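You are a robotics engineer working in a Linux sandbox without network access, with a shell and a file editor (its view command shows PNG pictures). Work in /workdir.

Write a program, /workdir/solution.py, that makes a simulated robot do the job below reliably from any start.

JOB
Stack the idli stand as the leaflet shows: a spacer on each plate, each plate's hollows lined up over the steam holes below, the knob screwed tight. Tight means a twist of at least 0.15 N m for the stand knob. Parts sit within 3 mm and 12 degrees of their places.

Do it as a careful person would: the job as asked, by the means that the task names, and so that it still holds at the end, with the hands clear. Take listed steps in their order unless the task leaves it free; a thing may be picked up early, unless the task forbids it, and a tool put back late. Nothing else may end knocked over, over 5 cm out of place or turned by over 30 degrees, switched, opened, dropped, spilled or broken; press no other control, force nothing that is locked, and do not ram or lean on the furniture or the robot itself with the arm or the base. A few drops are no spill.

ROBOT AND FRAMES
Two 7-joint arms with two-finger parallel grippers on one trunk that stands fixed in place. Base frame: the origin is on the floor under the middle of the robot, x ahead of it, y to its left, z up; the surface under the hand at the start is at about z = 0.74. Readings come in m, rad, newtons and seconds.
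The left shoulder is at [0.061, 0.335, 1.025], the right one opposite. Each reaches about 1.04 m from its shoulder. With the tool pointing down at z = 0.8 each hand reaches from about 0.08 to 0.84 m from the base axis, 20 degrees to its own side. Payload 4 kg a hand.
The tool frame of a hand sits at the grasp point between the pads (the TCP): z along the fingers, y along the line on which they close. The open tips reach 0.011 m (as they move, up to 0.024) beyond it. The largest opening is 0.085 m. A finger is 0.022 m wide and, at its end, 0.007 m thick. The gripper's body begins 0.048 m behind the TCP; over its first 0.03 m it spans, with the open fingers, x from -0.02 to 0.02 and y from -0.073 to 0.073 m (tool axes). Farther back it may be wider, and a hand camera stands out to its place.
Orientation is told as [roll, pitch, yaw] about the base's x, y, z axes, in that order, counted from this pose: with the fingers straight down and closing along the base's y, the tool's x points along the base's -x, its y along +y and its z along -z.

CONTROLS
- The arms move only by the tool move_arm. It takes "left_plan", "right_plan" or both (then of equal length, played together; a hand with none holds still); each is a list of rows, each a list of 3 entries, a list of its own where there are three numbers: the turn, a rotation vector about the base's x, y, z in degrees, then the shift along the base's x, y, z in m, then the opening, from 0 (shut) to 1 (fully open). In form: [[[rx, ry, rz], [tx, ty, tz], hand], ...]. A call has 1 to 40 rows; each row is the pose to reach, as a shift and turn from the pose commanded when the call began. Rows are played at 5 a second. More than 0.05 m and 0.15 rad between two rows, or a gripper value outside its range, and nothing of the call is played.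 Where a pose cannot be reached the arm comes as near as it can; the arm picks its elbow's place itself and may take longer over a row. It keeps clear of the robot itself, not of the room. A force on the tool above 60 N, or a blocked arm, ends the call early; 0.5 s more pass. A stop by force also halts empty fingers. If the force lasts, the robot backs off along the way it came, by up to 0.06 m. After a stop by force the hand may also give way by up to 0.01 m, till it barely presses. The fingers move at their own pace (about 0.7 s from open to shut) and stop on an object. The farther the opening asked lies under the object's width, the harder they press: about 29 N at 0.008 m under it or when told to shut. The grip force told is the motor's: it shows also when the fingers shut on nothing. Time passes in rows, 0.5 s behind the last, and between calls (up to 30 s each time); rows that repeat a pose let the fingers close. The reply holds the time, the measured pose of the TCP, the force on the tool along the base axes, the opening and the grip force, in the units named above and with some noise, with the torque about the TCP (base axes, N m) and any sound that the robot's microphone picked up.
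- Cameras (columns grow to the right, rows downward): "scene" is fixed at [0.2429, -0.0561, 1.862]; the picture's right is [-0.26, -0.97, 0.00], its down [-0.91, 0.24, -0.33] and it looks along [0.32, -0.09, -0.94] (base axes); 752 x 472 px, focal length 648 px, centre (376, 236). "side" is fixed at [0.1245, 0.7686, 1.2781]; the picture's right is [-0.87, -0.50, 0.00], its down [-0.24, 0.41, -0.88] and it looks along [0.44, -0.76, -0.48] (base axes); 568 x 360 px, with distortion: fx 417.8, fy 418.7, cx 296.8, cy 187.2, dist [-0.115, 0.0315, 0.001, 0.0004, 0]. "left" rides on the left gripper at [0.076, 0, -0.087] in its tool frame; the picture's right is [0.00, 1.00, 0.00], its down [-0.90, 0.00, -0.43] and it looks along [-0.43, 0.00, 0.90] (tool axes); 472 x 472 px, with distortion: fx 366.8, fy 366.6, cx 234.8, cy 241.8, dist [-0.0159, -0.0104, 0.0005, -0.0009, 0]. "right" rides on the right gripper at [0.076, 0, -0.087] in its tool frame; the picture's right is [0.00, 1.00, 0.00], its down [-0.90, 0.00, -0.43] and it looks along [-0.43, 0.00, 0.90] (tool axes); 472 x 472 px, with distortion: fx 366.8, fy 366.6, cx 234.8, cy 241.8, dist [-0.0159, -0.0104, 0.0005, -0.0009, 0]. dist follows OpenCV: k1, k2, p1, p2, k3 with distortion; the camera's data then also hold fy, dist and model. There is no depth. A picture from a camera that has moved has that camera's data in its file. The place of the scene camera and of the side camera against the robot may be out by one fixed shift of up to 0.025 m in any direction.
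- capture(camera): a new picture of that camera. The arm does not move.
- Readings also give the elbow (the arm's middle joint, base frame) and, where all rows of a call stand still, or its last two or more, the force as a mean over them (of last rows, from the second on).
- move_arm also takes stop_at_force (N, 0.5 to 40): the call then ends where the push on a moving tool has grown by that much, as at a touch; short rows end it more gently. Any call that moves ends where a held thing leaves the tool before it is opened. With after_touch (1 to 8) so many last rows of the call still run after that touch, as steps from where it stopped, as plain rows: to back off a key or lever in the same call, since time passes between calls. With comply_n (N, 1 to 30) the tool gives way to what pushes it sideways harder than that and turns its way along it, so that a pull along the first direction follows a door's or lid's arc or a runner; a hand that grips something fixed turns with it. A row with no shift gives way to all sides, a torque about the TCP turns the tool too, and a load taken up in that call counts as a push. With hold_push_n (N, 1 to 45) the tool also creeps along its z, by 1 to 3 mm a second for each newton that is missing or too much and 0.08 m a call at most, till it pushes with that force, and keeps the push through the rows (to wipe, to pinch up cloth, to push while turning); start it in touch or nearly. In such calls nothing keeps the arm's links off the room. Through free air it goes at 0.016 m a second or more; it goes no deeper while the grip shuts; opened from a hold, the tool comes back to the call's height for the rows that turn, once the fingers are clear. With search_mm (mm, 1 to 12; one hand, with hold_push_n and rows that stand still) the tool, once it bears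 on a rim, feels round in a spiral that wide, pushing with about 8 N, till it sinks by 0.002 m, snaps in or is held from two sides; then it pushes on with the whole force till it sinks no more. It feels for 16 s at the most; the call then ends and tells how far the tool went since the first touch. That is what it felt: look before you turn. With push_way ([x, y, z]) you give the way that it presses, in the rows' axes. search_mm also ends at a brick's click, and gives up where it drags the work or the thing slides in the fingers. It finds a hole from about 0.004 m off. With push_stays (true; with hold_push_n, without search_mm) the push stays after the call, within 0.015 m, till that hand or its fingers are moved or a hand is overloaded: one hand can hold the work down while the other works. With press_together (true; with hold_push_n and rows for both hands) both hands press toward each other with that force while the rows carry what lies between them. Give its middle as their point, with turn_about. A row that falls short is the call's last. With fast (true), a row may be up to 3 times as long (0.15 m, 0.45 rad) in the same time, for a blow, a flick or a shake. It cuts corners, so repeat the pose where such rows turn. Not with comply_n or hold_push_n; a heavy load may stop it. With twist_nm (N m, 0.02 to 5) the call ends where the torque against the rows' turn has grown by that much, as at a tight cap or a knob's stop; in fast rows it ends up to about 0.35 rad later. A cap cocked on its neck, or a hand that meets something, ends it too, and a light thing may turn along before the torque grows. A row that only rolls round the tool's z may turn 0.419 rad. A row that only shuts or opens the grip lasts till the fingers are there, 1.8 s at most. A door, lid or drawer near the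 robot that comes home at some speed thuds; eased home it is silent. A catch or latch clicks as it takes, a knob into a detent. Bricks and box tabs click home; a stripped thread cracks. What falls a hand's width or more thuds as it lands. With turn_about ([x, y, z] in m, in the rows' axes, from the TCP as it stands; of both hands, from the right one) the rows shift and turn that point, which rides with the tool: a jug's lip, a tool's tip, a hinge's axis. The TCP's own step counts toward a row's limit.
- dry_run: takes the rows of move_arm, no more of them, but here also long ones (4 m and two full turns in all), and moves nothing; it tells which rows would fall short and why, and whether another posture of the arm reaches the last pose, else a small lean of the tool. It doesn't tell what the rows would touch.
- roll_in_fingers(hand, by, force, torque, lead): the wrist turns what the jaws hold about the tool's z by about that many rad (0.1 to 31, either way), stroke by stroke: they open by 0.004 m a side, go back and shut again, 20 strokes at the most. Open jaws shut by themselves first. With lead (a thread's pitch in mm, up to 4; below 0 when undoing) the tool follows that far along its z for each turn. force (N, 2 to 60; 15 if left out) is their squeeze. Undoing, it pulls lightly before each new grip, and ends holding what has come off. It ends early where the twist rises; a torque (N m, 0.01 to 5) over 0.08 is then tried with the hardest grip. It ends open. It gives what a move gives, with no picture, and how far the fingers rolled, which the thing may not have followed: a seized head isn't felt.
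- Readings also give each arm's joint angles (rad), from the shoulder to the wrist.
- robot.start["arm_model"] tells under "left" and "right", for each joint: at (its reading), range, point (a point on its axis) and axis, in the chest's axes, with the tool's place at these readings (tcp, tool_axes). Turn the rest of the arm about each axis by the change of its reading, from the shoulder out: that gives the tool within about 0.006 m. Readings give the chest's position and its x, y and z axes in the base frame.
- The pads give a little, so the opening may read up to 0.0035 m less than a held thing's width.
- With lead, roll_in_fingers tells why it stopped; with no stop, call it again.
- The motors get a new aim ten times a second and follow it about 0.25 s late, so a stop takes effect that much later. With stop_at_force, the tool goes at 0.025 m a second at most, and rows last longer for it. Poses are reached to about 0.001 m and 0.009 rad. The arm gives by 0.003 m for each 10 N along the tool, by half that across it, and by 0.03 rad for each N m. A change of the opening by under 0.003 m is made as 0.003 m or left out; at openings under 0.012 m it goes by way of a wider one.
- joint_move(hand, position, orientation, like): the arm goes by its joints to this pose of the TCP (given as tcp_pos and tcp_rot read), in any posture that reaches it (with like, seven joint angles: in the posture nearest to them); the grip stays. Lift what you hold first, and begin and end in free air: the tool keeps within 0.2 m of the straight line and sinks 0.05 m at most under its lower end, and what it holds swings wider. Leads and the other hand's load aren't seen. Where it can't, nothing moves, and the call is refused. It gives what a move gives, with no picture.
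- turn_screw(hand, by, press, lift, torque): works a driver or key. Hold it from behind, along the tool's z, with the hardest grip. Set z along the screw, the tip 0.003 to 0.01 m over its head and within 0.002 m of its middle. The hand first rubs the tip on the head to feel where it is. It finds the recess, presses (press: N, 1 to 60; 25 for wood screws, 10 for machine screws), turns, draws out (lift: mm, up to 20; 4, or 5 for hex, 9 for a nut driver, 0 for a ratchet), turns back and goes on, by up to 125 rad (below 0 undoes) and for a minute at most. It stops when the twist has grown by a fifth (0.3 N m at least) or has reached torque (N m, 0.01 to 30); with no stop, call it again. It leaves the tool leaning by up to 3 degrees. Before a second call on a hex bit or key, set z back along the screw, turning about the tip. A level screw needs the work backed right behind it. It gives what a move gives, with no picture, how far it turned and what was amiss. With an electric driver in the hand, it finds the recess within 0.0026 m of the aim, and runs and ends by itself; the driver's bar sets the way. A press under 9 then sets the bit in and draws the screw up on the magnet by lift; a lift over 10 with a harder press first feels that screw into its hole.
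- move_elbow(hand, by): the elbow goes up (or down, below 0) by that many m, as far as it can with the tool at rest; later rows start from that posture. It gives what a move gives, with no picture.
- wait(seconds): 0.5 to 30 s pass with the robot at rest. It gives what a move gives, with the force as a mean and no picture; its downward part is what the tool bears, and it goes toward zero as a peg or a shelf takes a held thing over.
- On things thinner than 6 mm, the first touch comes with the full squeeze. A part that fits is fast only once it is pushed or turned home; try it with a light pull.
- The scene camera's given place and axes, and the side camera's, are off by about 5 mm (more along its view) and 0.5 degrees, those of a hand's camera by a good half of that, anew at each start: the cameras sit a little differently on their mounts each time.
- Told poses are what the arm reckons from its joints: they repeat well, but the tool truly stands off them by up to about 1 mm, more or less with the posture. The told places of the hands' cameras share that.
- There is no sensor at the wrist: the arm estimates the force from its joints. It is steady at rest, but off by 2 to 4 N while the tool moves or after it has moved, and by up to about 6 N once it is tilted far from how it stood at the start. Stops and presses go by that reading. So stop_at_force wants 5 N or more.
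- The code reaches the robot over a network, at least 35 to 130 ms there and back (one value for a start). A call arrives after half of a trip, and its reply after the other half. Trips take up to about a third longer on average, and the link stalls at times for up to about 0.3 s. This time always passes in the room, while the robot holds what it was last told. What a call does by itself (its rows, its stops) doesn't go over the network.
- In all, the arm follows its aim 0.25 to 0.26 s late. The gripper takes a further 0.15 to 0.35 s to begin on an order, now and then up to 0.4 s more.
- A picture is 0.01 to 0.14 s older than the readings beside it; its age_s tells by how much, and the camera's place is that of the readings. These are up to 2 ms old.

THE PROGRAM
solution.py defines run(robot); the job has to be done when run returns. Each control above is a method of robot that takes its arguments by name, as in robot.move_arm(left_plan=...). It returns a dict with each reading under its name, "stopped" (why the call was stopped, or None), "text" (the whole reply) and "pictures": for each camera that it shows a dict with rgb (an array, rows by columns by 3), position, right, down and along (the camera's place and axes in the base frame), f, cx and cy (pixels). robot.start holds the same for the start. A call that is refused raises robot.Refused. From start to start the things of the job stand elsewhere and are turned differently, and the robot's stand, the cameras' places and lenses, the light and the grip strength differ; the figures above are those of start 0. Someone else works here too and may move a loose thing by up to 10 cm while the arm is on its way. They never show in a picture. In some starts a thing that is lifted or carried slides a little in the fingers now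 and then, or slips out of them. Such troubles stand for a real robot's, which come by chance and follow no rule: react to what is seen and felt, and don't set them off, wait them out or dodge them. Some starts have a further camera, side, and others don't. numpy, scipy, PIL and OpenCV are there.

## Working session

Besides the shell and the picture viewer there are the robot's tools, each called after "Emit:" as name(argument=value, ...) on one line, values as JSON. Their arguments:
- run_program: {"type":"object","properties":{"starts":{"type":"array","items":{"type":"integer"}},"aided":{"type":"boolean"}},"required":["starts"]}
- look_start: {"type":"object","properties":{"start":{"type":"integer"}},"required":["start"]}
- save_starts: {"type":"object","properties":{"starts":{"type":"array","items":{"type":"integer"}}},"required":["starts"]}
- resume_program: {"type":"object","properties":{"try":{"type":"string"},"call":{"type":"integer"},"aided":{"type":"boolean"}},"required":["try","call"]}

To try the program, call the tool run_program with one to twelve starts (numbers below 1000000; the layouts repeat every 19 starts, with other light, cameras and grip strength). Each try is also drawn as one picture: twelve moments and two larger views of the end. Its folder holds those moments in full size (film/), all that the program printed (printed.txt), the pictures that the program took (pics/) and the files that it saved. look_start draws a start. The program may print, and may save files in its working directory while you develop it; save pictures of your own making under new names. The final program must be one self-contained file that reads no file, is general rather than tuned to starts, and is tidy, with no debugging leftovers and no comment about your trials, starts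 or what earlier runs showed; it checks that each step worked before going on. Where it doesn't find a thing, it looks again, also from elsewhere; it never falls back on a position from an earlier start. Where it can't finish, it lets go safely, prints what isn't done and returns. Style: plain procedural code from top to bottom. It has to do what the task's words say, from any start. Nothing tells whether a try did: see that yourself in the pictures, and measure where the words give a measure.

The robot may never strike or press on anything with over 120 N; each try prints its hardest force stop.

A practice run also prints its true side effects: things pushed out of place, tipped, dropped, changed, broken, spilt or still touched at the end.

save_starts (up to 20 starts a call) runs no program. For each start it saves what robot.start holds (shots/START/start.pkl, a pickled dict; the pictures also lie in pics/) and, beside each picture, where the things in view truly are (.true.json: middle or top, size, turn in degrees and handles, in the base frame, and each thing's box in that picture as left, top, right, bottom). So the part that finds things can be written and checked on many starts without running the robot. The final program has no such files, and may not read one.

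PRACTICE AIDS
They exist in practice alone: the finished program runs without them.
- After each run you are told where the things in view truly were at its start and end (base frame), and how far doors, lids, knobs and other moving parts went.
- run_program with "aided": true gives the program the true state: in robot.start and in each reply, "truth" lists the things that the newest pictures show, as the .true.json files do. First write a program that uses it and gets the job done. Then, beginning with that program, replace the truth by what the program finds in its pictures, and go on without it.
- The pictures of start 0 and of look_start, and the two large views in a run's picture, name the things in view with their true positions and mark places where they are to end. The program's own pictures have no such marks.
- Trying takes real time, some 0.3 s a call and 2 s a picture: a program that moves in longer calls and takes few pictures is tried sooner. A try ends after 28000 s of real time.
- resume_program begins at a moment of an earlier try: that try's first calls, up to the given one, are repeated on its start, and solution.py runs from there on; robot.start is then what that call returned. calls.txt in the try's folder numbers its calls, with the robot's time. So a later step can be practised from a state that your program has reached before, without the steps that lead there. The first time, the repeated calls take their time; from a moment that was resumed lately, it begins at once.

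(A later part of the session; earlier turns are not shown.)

```bash
cd /workdir && ls && cat build.py && wc -l src/* && cat src/a_head.py src/dbg.py src/z_dbg.py
```

```text
build.py
cal.pkl
geo.py
lg.py
lib0.py
lib1.py
pics
runs
shots
solution.py
src
start0
t_dbg.py
t_holes.py
t_kin.py
t_knob.py
t_plan.py
t_rest.py
t_see.py
v
import sys,re
s=''.join(open('src/'+f).read() for f in ['a_head.py','dbg.py','b_motion.py','c_seeing.py','d_steps.py','z_dbg.py'])
if 'final' in sys.argv:
    s='\n'.join(l for l in s.split('\n') if not l.endswith('# DEBUG')); s=re.sub(r'\n{4,}','\n\n\n',s)
open('solution.py','w').write(s); compile(s,'solution.py','exec')
   73 src/a_head.py
  289 src/b_motion.py
  203 src/c_seeing.py
  387 src/d_steps.py
   17 src/dbg.py
  151 src/x_aided.py
   34 src/x_knob.py
   17 src/x_peck.py
    4 src/z_dbg.py
 1175 total
"""Stack the idli stand: four plates with a spacer on each, every plate turned 45 degrees
from the one below, and the knob screwed tight on top.

The hands lean while they hold a part, so that the rod passes beside the gripper and the
part can be guided all the way down.  A hand pose is [x, y, z, yaw, lean]: the place of the
fingertips' lowest point in metres, then two angles in degrees.  A spot on the table is the
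complex number x + iy.
"""
import itertools

import cv2
import numpy as np
from scipy import ndimage
from scipy.optimize import least_squares
from scipy.spatial.transform import Rotation

# ---------------------------------------------------------------- the parts (metres)

ORDER = ["plate", "spacer"] * 4 + ["knob"]
RADIUS = {"plate": 0.0925, "spacer": 0.0085, "knob": 0.016, "base": 0.062}
HEIGHT = {"plate": 0.028, "spacer": 0.016, "knob": 0.031}
GRIP_WIDTH = {"plate": 0.018, "spacer": 0.017, "knob": 0.032}
GRIP_DEPTH = {"plate": 0.011, "spacer": 0.013, "knob": 0.022}
BELLY = {"plate": 0.012, "spacer": 0.0, "knob": 0.0}    # how far a part hangs below its bore
DECK = 0.0144           # height of a plate's steam holes over its lowest point
COLLAR = 0.028          # height of the face that the first plate rests on
LEVEL = 0.016           # what a plate or a spacer adds to the stack
ROD_TOP = 0.168
ROD_RADIUS = 0.004
KNOB_LEAD_IN = 0.005    # how far the knob slips over the rod before its thread takes
THREAD_PITCH = 0.00125
STEAM_HOLES = np.array([radius * np.exp(1j * np.radians(45 + 90 * quarter + aside))
                        for quarter in range(4) for radius, aside in ((0.0621, 0), (0.0766, -6.01), (0.0766, 6.01))])
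# Height and radius of the outline that a round thing shows from above.
OUTLINE = {"spacer": (0.016, 0.0085), "knob": (0.0275, 0.0152), "base": (0.003, 0.062)}

# ---------------------------------------------------------------- the robot

SIDE = {"left": 1, "right": -1}
OTHER = {"left": "right", "right": "left"}
DOWN = np.diag([-1.0, 1.0, -1.0])
POSTURE = [0.0, 0.35, 0.0, 1.6, -0.4, 1.35, -1.2]
CAMERA = np.array([0.076, 0.0, -0.087])
SIGHT = np.array([-0.43, 0.0, 0.903])
FULL_OPENING = 0.085
PLAY = 0.016            # the fingers open this much wider than the part
SQUEEZE = 0.012         # and are told to shut this much narrower
TRAVEL = 0.21           # height of the fingertips at which the hand and its load clear the rod
LEANS = (0, 15, 25, 31, 37)
# Balls (x, y, z, radius in the tool frame) that cover the hand and the wrist, fingers left out.
HAND_BALLS = np.array([
    [0, 0.052, -0.058, 0.022], [0, -0.052, -0.058, 0.022], [0, 0.018, -0.07, 0.026], [0, -0.018, -0.07, 0.026],
    [-0.038, 0, -0.097, 0.021], [0.078, 0, -0.098, 0.024], [0.06, 0.025, -0.152, 0.028], [0.06, -0.025, -0.152, 0.028],
    [0, 0, -0.12, 0.043], [0, 0, -0.18, 0.047], [0, 0, -0.245, 0.05], [0, 0, -0.31, 0.06]])
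# The same for one finger, with y counted from its pad.
FINGER_BALLS = np.array([
    [0.007, 0.004, 0.019, 0.005], [-0.007, 0.004, 0.019, 0.005], [0.005, 0.007, 0.008, 0.008],
    [-0.005, 0.007, 0.008, 0.008], [0, 0.008, -0.006, 0.013], [0, 0.014, -0.026, 0.02]])

reading = {}    # the newest readings
aim = {}        # per hand: the commanded pose, TCP and opening
mount = {}      # per hand: how its camera really sits, as a shift and a turn
world = {}      # what is known of the table and the things on it


class Setback(Exception):
    """A step did not turn out as expected."""


def expect(condition, otherwise):
    if not condition:
        raise Setback(otherwise)

import pickle, time, traceback  # DEBUG
np.set_printoptions(precision=4, suppress=True, linewidth=200, legacy="1.25")  # DEBUG
VERBOSE = False  # DEBUG
LOG = []  # DEBUG
KIND = {'idli plate': 'plate', 'plate spacer': 'spacer', 'stand knob': 'knob', 'idli stand base': 'base'}  # DEBUG
def debug(*a): print("[%.0f]" % reading.get("clock", 0), *a)  # DEBUG
def extra_lines(r): return [l for l in r["text"].split("\n") if not l.startswith(("left_", "right_", "chest", "clock", "left joints", "right joints"))]  # DEBUG
def record(hand, picture): LOG.append(dict(tag=" ".join(f.name for f in traceback.extract_stack()[-3:-2]), hand=hand, pic={**{k: v for k, v in picture.items() if k != "rgb"}, "png": cv2.imencode(".png", picture["rgb"])[1]}, truth=reading.get("truth"), stacked=world.get("stacked"), mount=dict(mount), table=world.get("table"), colour=world.get("colour"), stand=world.get("stand"), reading={k: v for k, v in reading.items() if k not in ("text", "truth")}))  # DEBUG
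def truths(kind=None): t = reading.get("truth") or []; t = t["things"] if isinstance(t, dict) else t; return [x for x in t if x["name"] in KIND and kind in (None, KIND[x["name"]])]  # DEBUG
def true_error(kind, at): return min([np.round((at - complex(*t["centre"][:2])) * 1000, 1) for t in truths(kind)], key=abs, default=None)  # DEBUG
def in_hand(hand, kind): p = measured_pose(hand); t = min(truths(kind), key=lambda t: np.linalg.norm(t["centre"] - p[:3]), default=None); return t and (np.round((complex(*t["centre"][:2]) - complex(*p[:2])) / heading(p[3]) * 1000, 1), round((t["centre"][2] - p[2]) * 1000, 1), "tilt", t["tilt"], "yaw", round((t["yaw"] - p[3]) % 360))  # DEBUG
def dump_truth(robot):  # DEBUG
    if reading.get("truth") is not None:  # DEBUG
        note(robot.capture(camera="scene")); debug("TRUTH", [(KIND[t["name"]], t["centre"], t["yaw"], t["tilt"]) for t in truths()])  # DEBUG
def knob_state(robot, hand):  # DEBUG
    if reading.get("truth") is not None:  # DEBUG
        note(robot.capture(camera=hand)); k, b = truths("knob"), truths("base"); debug("knob", world["turned"], k and (k[0]["centre"], k[0]["yaw"]), b and (b[0]["centre"][:2], b[0]["yaw"]), [t["yaw"] for t in sorted(truths("plate"), key=lambda t: t["centre"][2])])  # DEBUG
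job = run  # DEBUG
def run(robot):  # DEBUG
    try: job(robot)  # DEBUG
    finally: pickle.dump(LOG, open("log.pkl", "wb"))  # DEBUG
```

```bash
cd /workdir && cat src/b_motion.py
```

```text
# ---------------------------------------------------------------- moving

def note(reply):
    reading.update({key: value for key, value in reply.items() if key != "pictures"})
    return reply


def frame_of(pose):
    """TCP position and tool axes for a pose or an array of poses."""
    pose = np.asarray(pose, float)
    axes = Rotation.from_euler("yz", np.stack([-pose[..., 4], pose[..., 3]], -1), degrees=True).as_matrix() @ DOWN
    corner = 0.010 * np.clip(pose[..., 4] / 20, -1, 1)
    return pose[..., :3] - axes[..., 0] * corner[..., None] - axes[..., 2] * 0.0235, axes


def tool_frame(hand):
    axes = Rotation.from_euler("xyz", reading[hand + "_tcp_rot"]).as_matrix() @ DOWN
    return np.array(reading[hand + "_tcp_pos"]), axes


def measured_pose(hand):
    tcp, axes = tool_frame(hand)
    yaw = np.degrees(np.arctan2(-axes[0, 1], axes[1, 1]))
    yaw += 360 * np.round((aim[hand]["pose"][3] - yaw) / 360)
    pose = np.array([0, 0, 0, yaw, np.degrees(np.arctan2(-axes[2, 0], -axes[2, 2]))])
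    pose[:3] = tcp - frame_of(pose)[0]
    return pose


def take_aim(hand):
    """Count the following moves from where the hand really is."""
    tcp, axes = tool_frame(hand)
    aim[hand].update(pose=measured_pose(hand), tcp=tcp, axes=axes)


def move(robot, hand, *poses, width=None, pace=0.045, swing=0.135, pressing=False, **options):
    """Go through the poses in straight legs, by pace (m) and swing (rad) a row.  Returns whether
    the last one was reached; a pressing hand is not expected to get there."""
    if width is not None:
        aim[hand]["width"] = width
    opening = float(np.clip(aim[hand]["width"] / FULL_OPENING, 0, 1))
    steps, last = [], aim[hand]["pose"]
    for pose in np.array(poses, float):
        turn = np.radians(np.hypot(*(pose - last)[3:]))
        rows = int(np.ceil(max((np.linalg.norm((pose - last)[:3]) + 0.03 * turn) / pace, turn / swing, 1)))
        speed = np.ones(rows) if options else np.r_[0.5, np.ones(rows - 1), 0.5]
        if not np.allclose(pose, last):
            steps += list(last + (pose - last) * (np.cumsum(speed) / speed.sum())[:, None])
        last = pose
    for chunk in np.array_split(np.array(steps + [last]), len(steps) // 22 + 1):
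        tcps, axes = frame_of(chunk)
        turns = Rotation.from_matrix(axes @ aim[hand]["axes"].T).as_rotvec(degrees=True)
        plan = [[turn.tolist(), shift.tolist(), opening] for turn, shift in zip(turns, tcps - aim[hand]["tcp"])]
        reply = note(robot.move_arm(**{hand + "_plan": plan}, **options))
        tcp, reached = tool_frame(hand)
        askew = Rotation.from_matrix(reached @ axes[-1].T)
        if reply["stopped"] or not pressing and (np.linalg.norm(tcp - tcps[-1]) > 0.006 or askew.magnitude() > 0.035):
            debug("move fell short", hand, np.round(chunk[-1], 3), np.round(tcp - tcps[-1], 4), extra_lines(reply)) if "changed by as much" not in reply["text"] else 0  # DEBUG
            take_aim(hand)
            return False
        share = 0 if pressing or options else 0.25
        aim[hand].update(pose=chunk[-1], tcp=tcps[-1] + share * (tcp - tcps[-1]),
                         axes=Rotation.from_rotvec(share * askew.as_rotvec()).as_matrix() @ axes[-1])
    return True


def go(robot, hand, *poses, **options):
    expect(move(robot, hand, *poses, **options), f"the {hand} hand was stopped on its way")


def set_fingers(robot, hand, width):
    aim[hand]["width"] = width
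    row = [[0, 0, 0], [0, 0, 0], float(width / FULL_OPENING)]
    note(robot.move_arm(**{hand + "_plan": [row] * 3}))


def shifted(pose, by=0j, dz=0.0, turn=0.0):
    return np.asarray(pose, float) + [by.real, by.imag, dz, turn, 0]


def heading(yaw):
    return np.exp(1j * np.radians(yaw))


def aloft(pose):
    """The pose raised to where the hand and what it holds clear the rod."""
    pose = np.array(pose, float)
    pose[..., 2] = np.maximum(pose[..., 2], world["table"] + TRAVEL)
    return pose


def transit(start, goal):
    """Legs that lead an empty hand over all things to the goal, upright for a long turn."""
    start, goal = np.broadcast_arrays(start, goal)
    legs = np.stack([aloft(start) + (aloft(goal) - aloft(start)) * share for share in (0, 0.2, 0.8, 1)] + [goal], -2)
    legs[..., 1:3, 4] *= np.clip(1.5 - np.abs(goal - start)[..., 3:4] / 120, 0, 1)
    return legs


def travel(robot, hand, goal, width=FULL_OPENING):
    legs = transit(aim[hand]["pose"], goal)
    go(robot, hand, *legs[[0, 3, 4] if abs(legs[0, 3] - legs[3, 3]) <= 60 else slice(None)], width=width)


def go_home(robot, hand):
    """Bring the empty hand high to its own side, with the arm in its usual posture."""
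    home = np.array([0.46, SIDE[hand] * 0.38, world["table"] + 0.34, SIDE[hand] * 270, 0])
    start = aloft(aim[hand]["pose"])
    move(robot, hand, start)
    move(robot, hand, [np.clip(start[0], 0.42, 0.55), start[1], home[2] - 0.03, start[3], 0])
    tcp, axes = frame_of(home)
    angles = Rotation.from_matrix(axes @ DOWN).as_euler("xyz")
    note(robot.joint_move(hand=hand, position=tcp.tolist(), orientation=angles.tolist(), like=POSTURE))
    aim[hand]["pose"] = home
    take_aim(hand)


# ---------------------------------------------------------------- planning

def arm_chain(hand, joints):
    """Joint points, joint axes, TCP and tool axes for an array of postures."""
    model = reading["arm_model"][hand]
    turn = np.tile(np.array(reading["chest axes"]).T, (len(joints), 1, 1))
    origin = np.tile(reading["chest position"], (len(joints), 1))
    points, axes = [], []
    for k in range(7):
        points.append(turn @ model["point"][k] + origin)
        axes.append(turn @ model["axis"][k])
        step = Rotation.from_rotvec(axes[k] * (joints[:, k] - model["at"][k])[:, None]).as_matrix()
        turn = step @ turn
        origin = np.einsum("nij,nj->ni", step, origin - points[k]) + points[k]
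    return np.stack(points, 1), np.stack(axes, 1), turn @ model["tcp"] + origin, turn @ np.array(model["tool_axes"]).T


def hand_balls(poses, width):
    """Middles (n, m, 3) and radii (m) of the balls that cover the hand at each pose."""
    finger = FINGER_BALLS + [0, width / 2, 0, 0]
    balls = np.vstack([HAND_BALLS, finger, finger * [1, -1, 1, 1]])
    tcp, axes = frame_of(poses)
    return tcp[:, None] + balls[:, :3] @ axes.transpose(0, 2, 1), balls[:, 3]


def room_gap(middles, radii):
    """Least distance of each set of balls from the leaflet's slope and from the table's ends."""
    height = middles[..., 2] - world["table"]
    slope = np.maximum(0.88 * (world["leaflet"] + 0.5 * height - middles[..., 0]), height - 0.27)
    ends = np.minimum(middles[..., 1] - world["ends"][0], world["ends"][1] - middles[..., 1]) + 0.09
    return (np.minimum(slope, ends) - radii).min(-1)


def stack_height():
    """Height over the table of the face that the next part is to rest on."""
    return COLLAR + LEVEL * world["stacked"]


def top_deck(stacked):
    """Height of the uppermost plate's steam holes when that many parts are on the stand."""
    return COLLAR - BELLY["plate"] + DECK + 2 * LEVEL * min((stacked - 1) // 2, 3)


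def posts(without, stacked):
    """Everything on the table as upright cylinders: spot, radius, height."""
    rows = [(world["stand"], ROD_RADIUS, ROD_TOP), (world["stand"], RADIUS["base"], 0.012)]
    if stacked:
        rows.append((world["stand"], RADIUS["plate"], top_deck(stacked) + 0.007))
    for thing in world["things"]:
        if thing is not without and thing["kind"] == "plate":
            rows += [(thing["at"], RADIUS["plate"], DECK + 0.007), (thing["at"], 0.009, HEIGHT["plate"])]
        elif thing is not without:
            rows.append((thing["at"], RADIUS[thing["kind"]] + 0.001, HEIGHT[thing["kind"]]))
    return rows


def clearance(poses, width, without=None, stacked=None):
    """Least distance between the things around and the hand, as it comes down to each pose."""
    middles, radii = hand_balls(np.concatenate([shifted(poses, dz=dz) for dz in (0, 0.02, 0.04, 0.07, 0.1, 0.14)]), width)
    gap = room_gap(middles, radii)
    for spot, radius, height in posts(without, world["stacked"] if stacked is None else stacked):
        beside = np.maximum(np.abs(middles[..., 0] + 1j * middles[..., 1] - spot) - radius, 0)
        above = np.maximum(middles[..., 2] - world["table"] - height, 0)
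        gap = np.minimum(gap, (np.hypot(beside, above) - radii).min(-1))
    return gap.reshape(-1, len(poses)).min(0)


def route_costs(hand, goals, *further):
    """Follow a model of the arm to each goal and on through the further poses.  Smooth routes
    well inside the joints' ranges cost little; those that the arm cannot follow cost infinity."""
    low, high = np.array(reading["arm_model"][hand]["range"]).T
    joints = np.tile(reading[hand + "_joint angles"], (len(goals), 1))
    other_tcp, other_axes = tool_frame(OTHER[hand])
    other = other_tcp + np.outer([0, -0.1, -0.2, -0.3], other_axes[:, 2])
    last = np.tile(aim[hand]["pose"], (len(goals), 1))
    cost, strain = np.zeros(len(goals)), np.zeros(len(goals))
    for leg in [*transit(last, goals).transpose(1, 0, 2), *further]:
        parts = int(np.ceil(max(np.linalg.norm((leg - last)[:, :3], axis=1).max() / 0.04,
                                np.abs(leg - last)[:, 3:].max() / 10, 1)))
        for share in np.r_[np.arange(1, parts + 1) / parts, 1]:
            poses = last + (leg - last) * share
            goal, goal_axes = frame_of(poses)
            points, axes, tcp, tool = arm_chain(hand, joints)
            error = np.c_[goal - tcp, Rotation.from_matrix(goal_axes @ tool.transpose(0, 2, 1)).as_rotvec()]
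            jacobian = np.concatenate([np.cross(axes, tcp[:, None] - points), axes], 2)
            normal = jacobian.transpose(0, 2, 1) @ jacobian + 1e-4 * np.eye(6)
            change = (jacobian @ np.linalg.solve(normal, error[..., None]))[..., 0]
            joints = joints + change
            cost += 0.03 * np.abs(change).sum(1)
            middles, radii = hand_balls(poses, 0.03)
            apart = np.linalg.norm(middles[:, :len(HAND_BALLS), None] - other, axis=-1).min((1, 2))
            slack = np.minimum.reduce([
                (np.minimum(joints - low, high - joints) / [0.5, 0.5, 0.5, 0.25, 0.5, 0.3, 0.5]).min(1) - 0.1,
                (joints[:, 3] - 0.35) / 0.5,
                (np.abs(joints[:, 5]) - 0.2) / 0.4,
                (points[:, 3, 2] - world["table"] - 0.3) / 0.2,
                room_gap(points[:, 3:4], 0.06) / 0.05,
                room_gap(middles, radii) / 0.02,
                (np.hypot(middles[..., 0], middles[..., 1]) - radii - 0.1).min(1) / 0.05,
                (apart - 0.14) / 0.06])
            strain = np.maximum(strain, 1 - slack)
        last = leg
    return np.where(strain < 1, cost + 3 * strain ** 2, np.inf)


def yaws_of(hand, step=15):
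    return SIDE[hand] * np.arange(-45, 346, step)


def sight_poses(hand, spot, height, distances, leans):
    """Poses from which the hand's camera looks at a point."""
    poses = np.array([[0, 0, 0, yaw, lean] for yaw in yaws_of(hand) for lean in leans], float)
    tcp, axes = frame_of(poses)
    target = [spot.real, spot.imag, world["table"] + height]
    return np.concatenate([np.c_[target - axes @ (SIGHT * distance + CAMERA) - tcp, poses[:, 3:]] for distance in distances])


def travel_to_best(robot, hand, poses, dislike=0.0):
    costs = route_costs(hand, poses) + dislike + np.where(clearance(poses, FULL_OPENING) > 0.02, 0, np.inf)
    expect(np.isfinite(costs.min()), f"the {hand} hand finds no place to look from")
    travel(robot, hand, poses[costs.argmin()])


def rest(robot, hand):
    """Take the hand off to its own side, with the stand in view of its camera."""
    poses = sight_poses(hand, world["stand"], 0.05, (0.5, 0.56), (20, 27, 34))
    poses = poses[(SIDE[hand] * (poses[:, 1] - world["stand"].imag) > 0.25) & (poses[:, 2] > world["table"] + TRAVEL)]
    travel_to_best(robot, hand, poses, poses[:, 4] / 100)


def grip_poses(kind, spot, foot, yaws, lean):
    """Poses that hold a part whose lowest point is at that height over the table."""
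    height = world["table"] + foot + HEIGHT[kind] - GRIP_DEPTH[kind]
    return np.array([[spot.real, spot.imag, height, yaw, lean] for yaw in yaws])


def ways_to_pick(hand, things, leans, stacked=None):
    """The free and reachable grips on the things, easiest first: (thing, pose, cost of its tightness)."""
    ways = []
    for thing, lean in itertools.product(things, leans):
        poses = grip_poses(thing["kind"], thing["at"], 0, yaws_of(hand), lean)
        gaps = clearance(poses, GRIP_WIDTH[thing["kind"]] + PLAY, thing, stacked)
        dislike = 1.5 * np.clip(1 - gaps / 0.02, 0, 1) + 2 * abs(thing["at"] - world["stand"]) + lean / 200
        ways += [(thing, pose, cost) for pose, gap, cost in zip(poses, gaps, dislike) if gap > 0.004]
    if not ways:
        return []
    costs = route_costs(hand, np.array([way[1] for way in ways])) + [way[2] for way in ways]
    return [ways[k] for k in np.argsort(costs)[:60] if np.isfinite(costs[k])]


def plan_carry(things, goal, foot, leans=LEANS, wanted_yaw=None):
    """The easiest way to take one of the things to the goal: (hand, thing, pick pose, place pose), or None."""
    kind = things[0]["kind"]
    width = GRIP_WIDTH[kind] + PLAY
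    leans = [lean for lean in leans
             if clearance(grip_poses(kind, goal, foot, yaws_of("left"), lean), width, things[0]).max() > 0.005]
    best, best_cost = None, np.inf
    for hand in SIDE:
        options = []
        for thing, pick, cost in ways_to_pick(hand, things, leans):
            turns = np.arange(-90, 91, 30) if wanted_yaw is None else (wanted_yaw - thing["yaw"]) % 90 + np.arange(-180, 91, 90)
            places = grip_poses(kind, goal, foot, pick[3] + turns, pick[4])
            options += [(thing, pick, place, cost) for place in places[clearance(places, width, thing) > 0.005]]
        if options:
            picks, places, dislike = (np.array([option[k] for option in options]) for k in (1, 2, 3))
            costs = route_costs(hand, picks, aloft(picks), aloft(places), places) + dislike
            if costs.min() < best_cost:
                best, best_cost = (hand, *options[costs.argmin()][:3]), costs.min()
    debug("plan", kind, round(best_cost, 2), best and (best[0], best[2], best[3]))  # DEBUG
    return best
```

```bash
cd /workdir && cat src/c_seeing.py
```

```text
# ---------------------------------------------------------------- seeing

def look(robot, hand):
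    picture = note(robot.capture(camera=hand))["pictures"][hand]
    record(hand, picture)  # DEBUG
    return view_of(hand, picture)


def view_of(hand, picture):
    axes = Rotation.from_matrix(np.array([picture["right"], picture["down"], picture["along"]]).T).as_matrix()
    return {"hand": hand, "rgb": cv2.GaussianBlur(picture["rgb"].astype(np.float32), (0, 0), 0.6),
            "position": np.array(picture["position"]), "axes": axes, "dist": picture.get("dist", np.zeros(5)),
            "focal": np.array([picture["f"], picture.get("fy", picture["f"])]),
            "centre": np.array([picture["cx"], picture["cy"]])}


def project(view, points, seat=None):
    """The pixels at which points of the base frame show."""
    seat = mount[view["hand"]] if seat is None else seat
    local = ((points - view["position"]) @ view["axes"] - seat[:3]) @ Rotation.from_rotvec(seat[3:]).as_matrix()
    x, y = np.moveaxis(np.clip(local[..., :2] / np.maximum(local[..., 2:], 1e-3), -1, 1), -1, 0)
    k1, k2, p1, p2, k3 = view["dist"]
    rr = x * x + y * y
    radial = 1 + rr * (k1 + rr * (k2 + rr * k3))
    bent = [x * radial + 2 * p1 * x * y + p2 * (rr + 2 * x * x), y * radial + 2 * p2 * x * y + p1 * (rr + 2 * y * y)]
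    return np.stack(bent, -1) * view["focal"] + view["centre"]


def level_points(spots, height):
    """Points at a height over the table, for spots written as x + iy."""
    return np.stack([spots.real, spots.imag, np.full(spots.shape, world["table"] + height)], -1)


def colours(view, spots, height):
    """The picture's colours at a table of spots; black outside the picture."""
    pixels = project(view, level_points(spots, height)).astype(np.float32)
    return cv2.remap(view["rgb"], pixels, None, cv2.INTER_LINEAR)


def square(middle, reach, step):
    line = np.arange(-round(reach / step), round(reach / step) + 1) * step
    return middle + line[None] + 1j * line[:, None]


def below(view):
    """The spot of the table about which the camera sees most."""
    ahead = view["axes"] @ [0, -0.3, 1]
    return complex(*(view["position"] + ahead * (view["position"][2] - world["table"]) / -ahead[2])[:2])


def slant(view, spots):
    """How obliquely the camera sees these spots: the tangent of the angle from the vertical."""
    return np.abs(spots - complex(*view["position"][:2])) / (view["position"][2] - world["table"])


def chroma(rgb):
    return (rgb + 2) / (rgb + 2).sum(-1, keepdims=True) - 1 / 3


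def tint(rgb):
    """About 1 where the colour is the table's, lit or shaded, and about 0 where it is grey."""
    return chroma(rgb) @ world["colour"] / (world["colour"] @ world["colour"])


def disc(radius):
    return (np.abs(square(0, np.ceil(radius), 1)) <= radius).astype(np.uint8)


def peaks(score, least, apart):
    """Indices of the local maxima, best first."""
    rows, columns = np.nonzero((score == ndimage.maximum_filter(score, apart)) & (score > least))
    order = np.argsort(-score[rows, columns])[:12]
    return list(zip(rows[order], columns[order]))


def hole_shade(green, step):
    """How much darker each spot is than what lies a steam hole's width around it."""
    around = cv2.morphologyEx(green, cv2.MORPH_CLOSE, disc(0.0062 / step))
    return (around - green) / (around + 15)


def fit_holes(view, at, yaw, height):
    """Match a plate's steam holes near a guess.  Returns the plate as seen, or None."""
    spots = square(at, 0.092, 0.0005)
    shade = hole_shade(colours(view, spots, height)[..., 1], 0.0005)
    guesses = at + STEAM_HOLES * np.exp(1j * np.radians(yaw))
    found = {}
    for index, guess in enumerate(guesses):
        row, column = np.unravel_index(np.abs(spots - guess).argmin(), spots.shape)
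        window = np.s_[row - 16:row + 17, column - 16:column + 17]
        depth = np.median(shade[window][13:20, 13:20])
        labels = ndimage.label(shade[window] > 0.55 * depth)[0]
        inside = labels == labels[16, 16]
        if depth < 0.2 or not labels[16, 16]:
            continue
        weights = np.clip(shade[window] / depth / 0.6 - 0.4, 0, 1) * ndimage.binary_dilation(inside, iterations=2)
        middle = np.average(spots[window], weights=weights)
        widths = 4 * np.sqrt(np.linalg.eigvalsh(np.cov(spots[window][inside].real, spots[window][inside].imag, bias=True)) + 1e-12)
        if widths[0] > 0.0058 and widths[1] < 0.0095:
            found[index] = middle
    while len(found) >= 5:
        model, seen = STEAM_HOLES[list(found)], np.array(list(found.values()))
        factor, middle = np.polyfit(model, seen, 1)
        misses = np.abs(middle + factor * model - seen)
        if misses.max() < 0.0007:
            range_ = view["position"][2] - world["table"] - height
            return {"kind": "plate", "at": np.mean(seen - model * factor / abs(factor)), "yaw": np.angle(factor, deg=True),
                    "rise": range_ * (1 - 1 / abs(factor)), "holes": model, "pixels": project(view, level_points(seen, height))}
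        del found[list(found)[misses.argmax()]]
    return None


def find_plates(view, height, near=None, reach=0.4):
    """The plates whose decks lie at that height, found by their pattern of steam holes."""
    step, border = 0.002, 40
    spots = square(below(view) if near is None else near, reach + border * step, step)
    shade = np.minimum(cv2.blur(hole_shade(colours(view, spots, height)[..., 1], step), (2, 2)), 0.4)
    size = len(spots) - 2 * border
    yaws = np.arange(0, 90, 2.5)
    scores = np.zeros((len(yaws), size, size), np.float32)
    for score, yaw in zip(scores, yaws):
        for hole in STEAM_HOLES * np.exp(1j * np.radians(yaw)) / step + border * (1 + 1j):
            row, column = round(hole.imag), round(hole.real)
            score += shade[row:row + size, column:column + size]
    scores -= np.median(scores, 0)
    plates = []
    for row, column in peaks(scores.max(0), 1.0, 41):
        plate = fit_holes(view, spots[row + border, column + border], yaws[scores[:, row, column].argmax()], height)
        plate = plate and fit_holes(view, plate["at"], plate["yaw"], height)
        if plate and abs(plate["rise"]) < 0.009 and all(abs(plate["at"] - other["at"]) > 0.1 for other in plates):
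            plates.append(plate)
    return plates


def standing_out(rgb, kind):
    """Grows from the table's look toward the thing's: steel is lighter, the knob is greyer."""
    return 1 - np.clip(tint(rgb), 0, 1) if kind == "knob" else np.log(rgb[..., 1] + 30)


def fit_rim(view, at, kind):
    """Fit a circle to a round thing's outline.  Returns its middle, or None."""
    height, radius = OUTLINE[kind]
    rays = np.exp(2j * np.pi * np.arange(72) / 72)
    terms = np.c_[rays.real, rays.imag, np.ones(len(rays))]
    for reach in (0.0035, 0.0025, 0.0025):
        radii = radius + np.linspace(-reach, reach, 41)
        values = standing_out(colours(view, at + rays[:, None] * radii, height), kind)
        falls = np.maximum(-ndimage.gaussian_filter1d(values, 2, order=1, mode="nearest"), 0) ** 4 + 1e-14
        edges = (falls * radii).sum(1) / falls.sum(1)
        fit = least_squares(lambda x: terms @ x - edges, [0, 0, radius], loss="cauchy", f_scale=0.0003)
        at += complex(*fit.x[:2])
    sharp = values[:, :12].max(1) - values[:, -6:].mean(1) > 0.15
    debug("rim", kind, np.round([at.real, at.imag, fit.x[2], np.mean(sharp), np.median(np.abs(fit.fun))], 4)) if VERBOSE else 0  # DEBUG
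    whole = np.mean(sharp & (np.abs(fit.fun) < 0.001)) > 0.7
    return at if whole and abs(fit.x[2] - radius) < 0.0012 + 0.015 * radius else None


def find_round(view, kind, near=None, reach=0.4):
    """The spacers, knobs or bare bases that stand on the table."""
    height, radius = OUTLINE[kind]
    step = 0.002 if kind == "base" else 0.001
    spots = square(below(view) if near is None else near, reach + radius + 0.012, step)
    rgb = colours(view, spots, height)

    def band(values, inner, outer):
        kernel = disc(outer / step).astype(np.float32)
        kernel *= np.abs(square(0, len(kernel) // 2, 1)) >= inner / step
        return cv2.filter2D(values.astype(np.float32), -1, kernel / kernel.sum())

    inside = (0.005 if kind == "spacer" else 0, radius - 0.0005)
    outside = (radius + 0.002, radius + 0.006)
    values, table = standing_out(rgb, kind), np.clip(tint(rgb) / 0.7, 0, 1)
    contrast = band(values, *inside) - band(values, *outside)
    if kind == "spacer":
        contrast = np.minimum(contrast, band(values, *inside) - band(values, 0, 0.003))
    score = contrast + band(table, *outside) - band(table, *inside)
    score *= (contrast > 0.12) & (band(table, *outside) > 0.7) & (band(rgb[..., 0] > 0, *outside) > 0.99)
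    score *= slant(view, spots) < (1.9 if kind == "spacer" else 1.2)
    middles = [fit_rim(view, spots[peak], kind) for peak in peaks(score, 0.6, round(2 * radius / step))]
    return [{"kind": kind, "at": at, "yaw": 0.0} for at in middles if at is not None]


def calibrate(hand, sightings):
    """Find how the camera sits on the hand from (view, plate) pairs of one plate.
    Returns the table's height as this hand measures it."""
    first = sightings[0][1]

    def misses(x):
        rows = [x[:6] / [0.004, 0.004, 0.004, 0.008, 0.008, 0.008] * 0.3]
        for view, plate in sightings:
            quarters = np.round((plate["yaw"] - first["yaw"]) / 90)
            holes = complex(*x[6:8]) + plate["holes"] * np.exp(1j * (x[8] + quarters * np.pi / 2))
            rows.append((project(view, level_points(holes, DECK + x[9]), x[:6]) - plate["pixels"]).ravel())
        return np.concatenate(rows)

    guess = np.r_[mount[hand], first["at"].real, first["at"].imag, np.radians(first["yaw"]), 0]
    fit = least_squares(misses, guess, loss="soft_l1", f_scale=0.5, x_scale="jac")
    debug("calibrated", hand, fit.x[:3] * 1000, np.degrees(fit.x[3:6]), fit.x[6:], np.percentile(np.abs(fit.fun), [50, 90]))  # DEBUG
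    expect(np.percentile(np.abs(fit.fun), 90) < 1.0, "the views of a plate disagree")
    mount[hand] = fit.x[:6]
    return world["table"] + fit.x[9]
```

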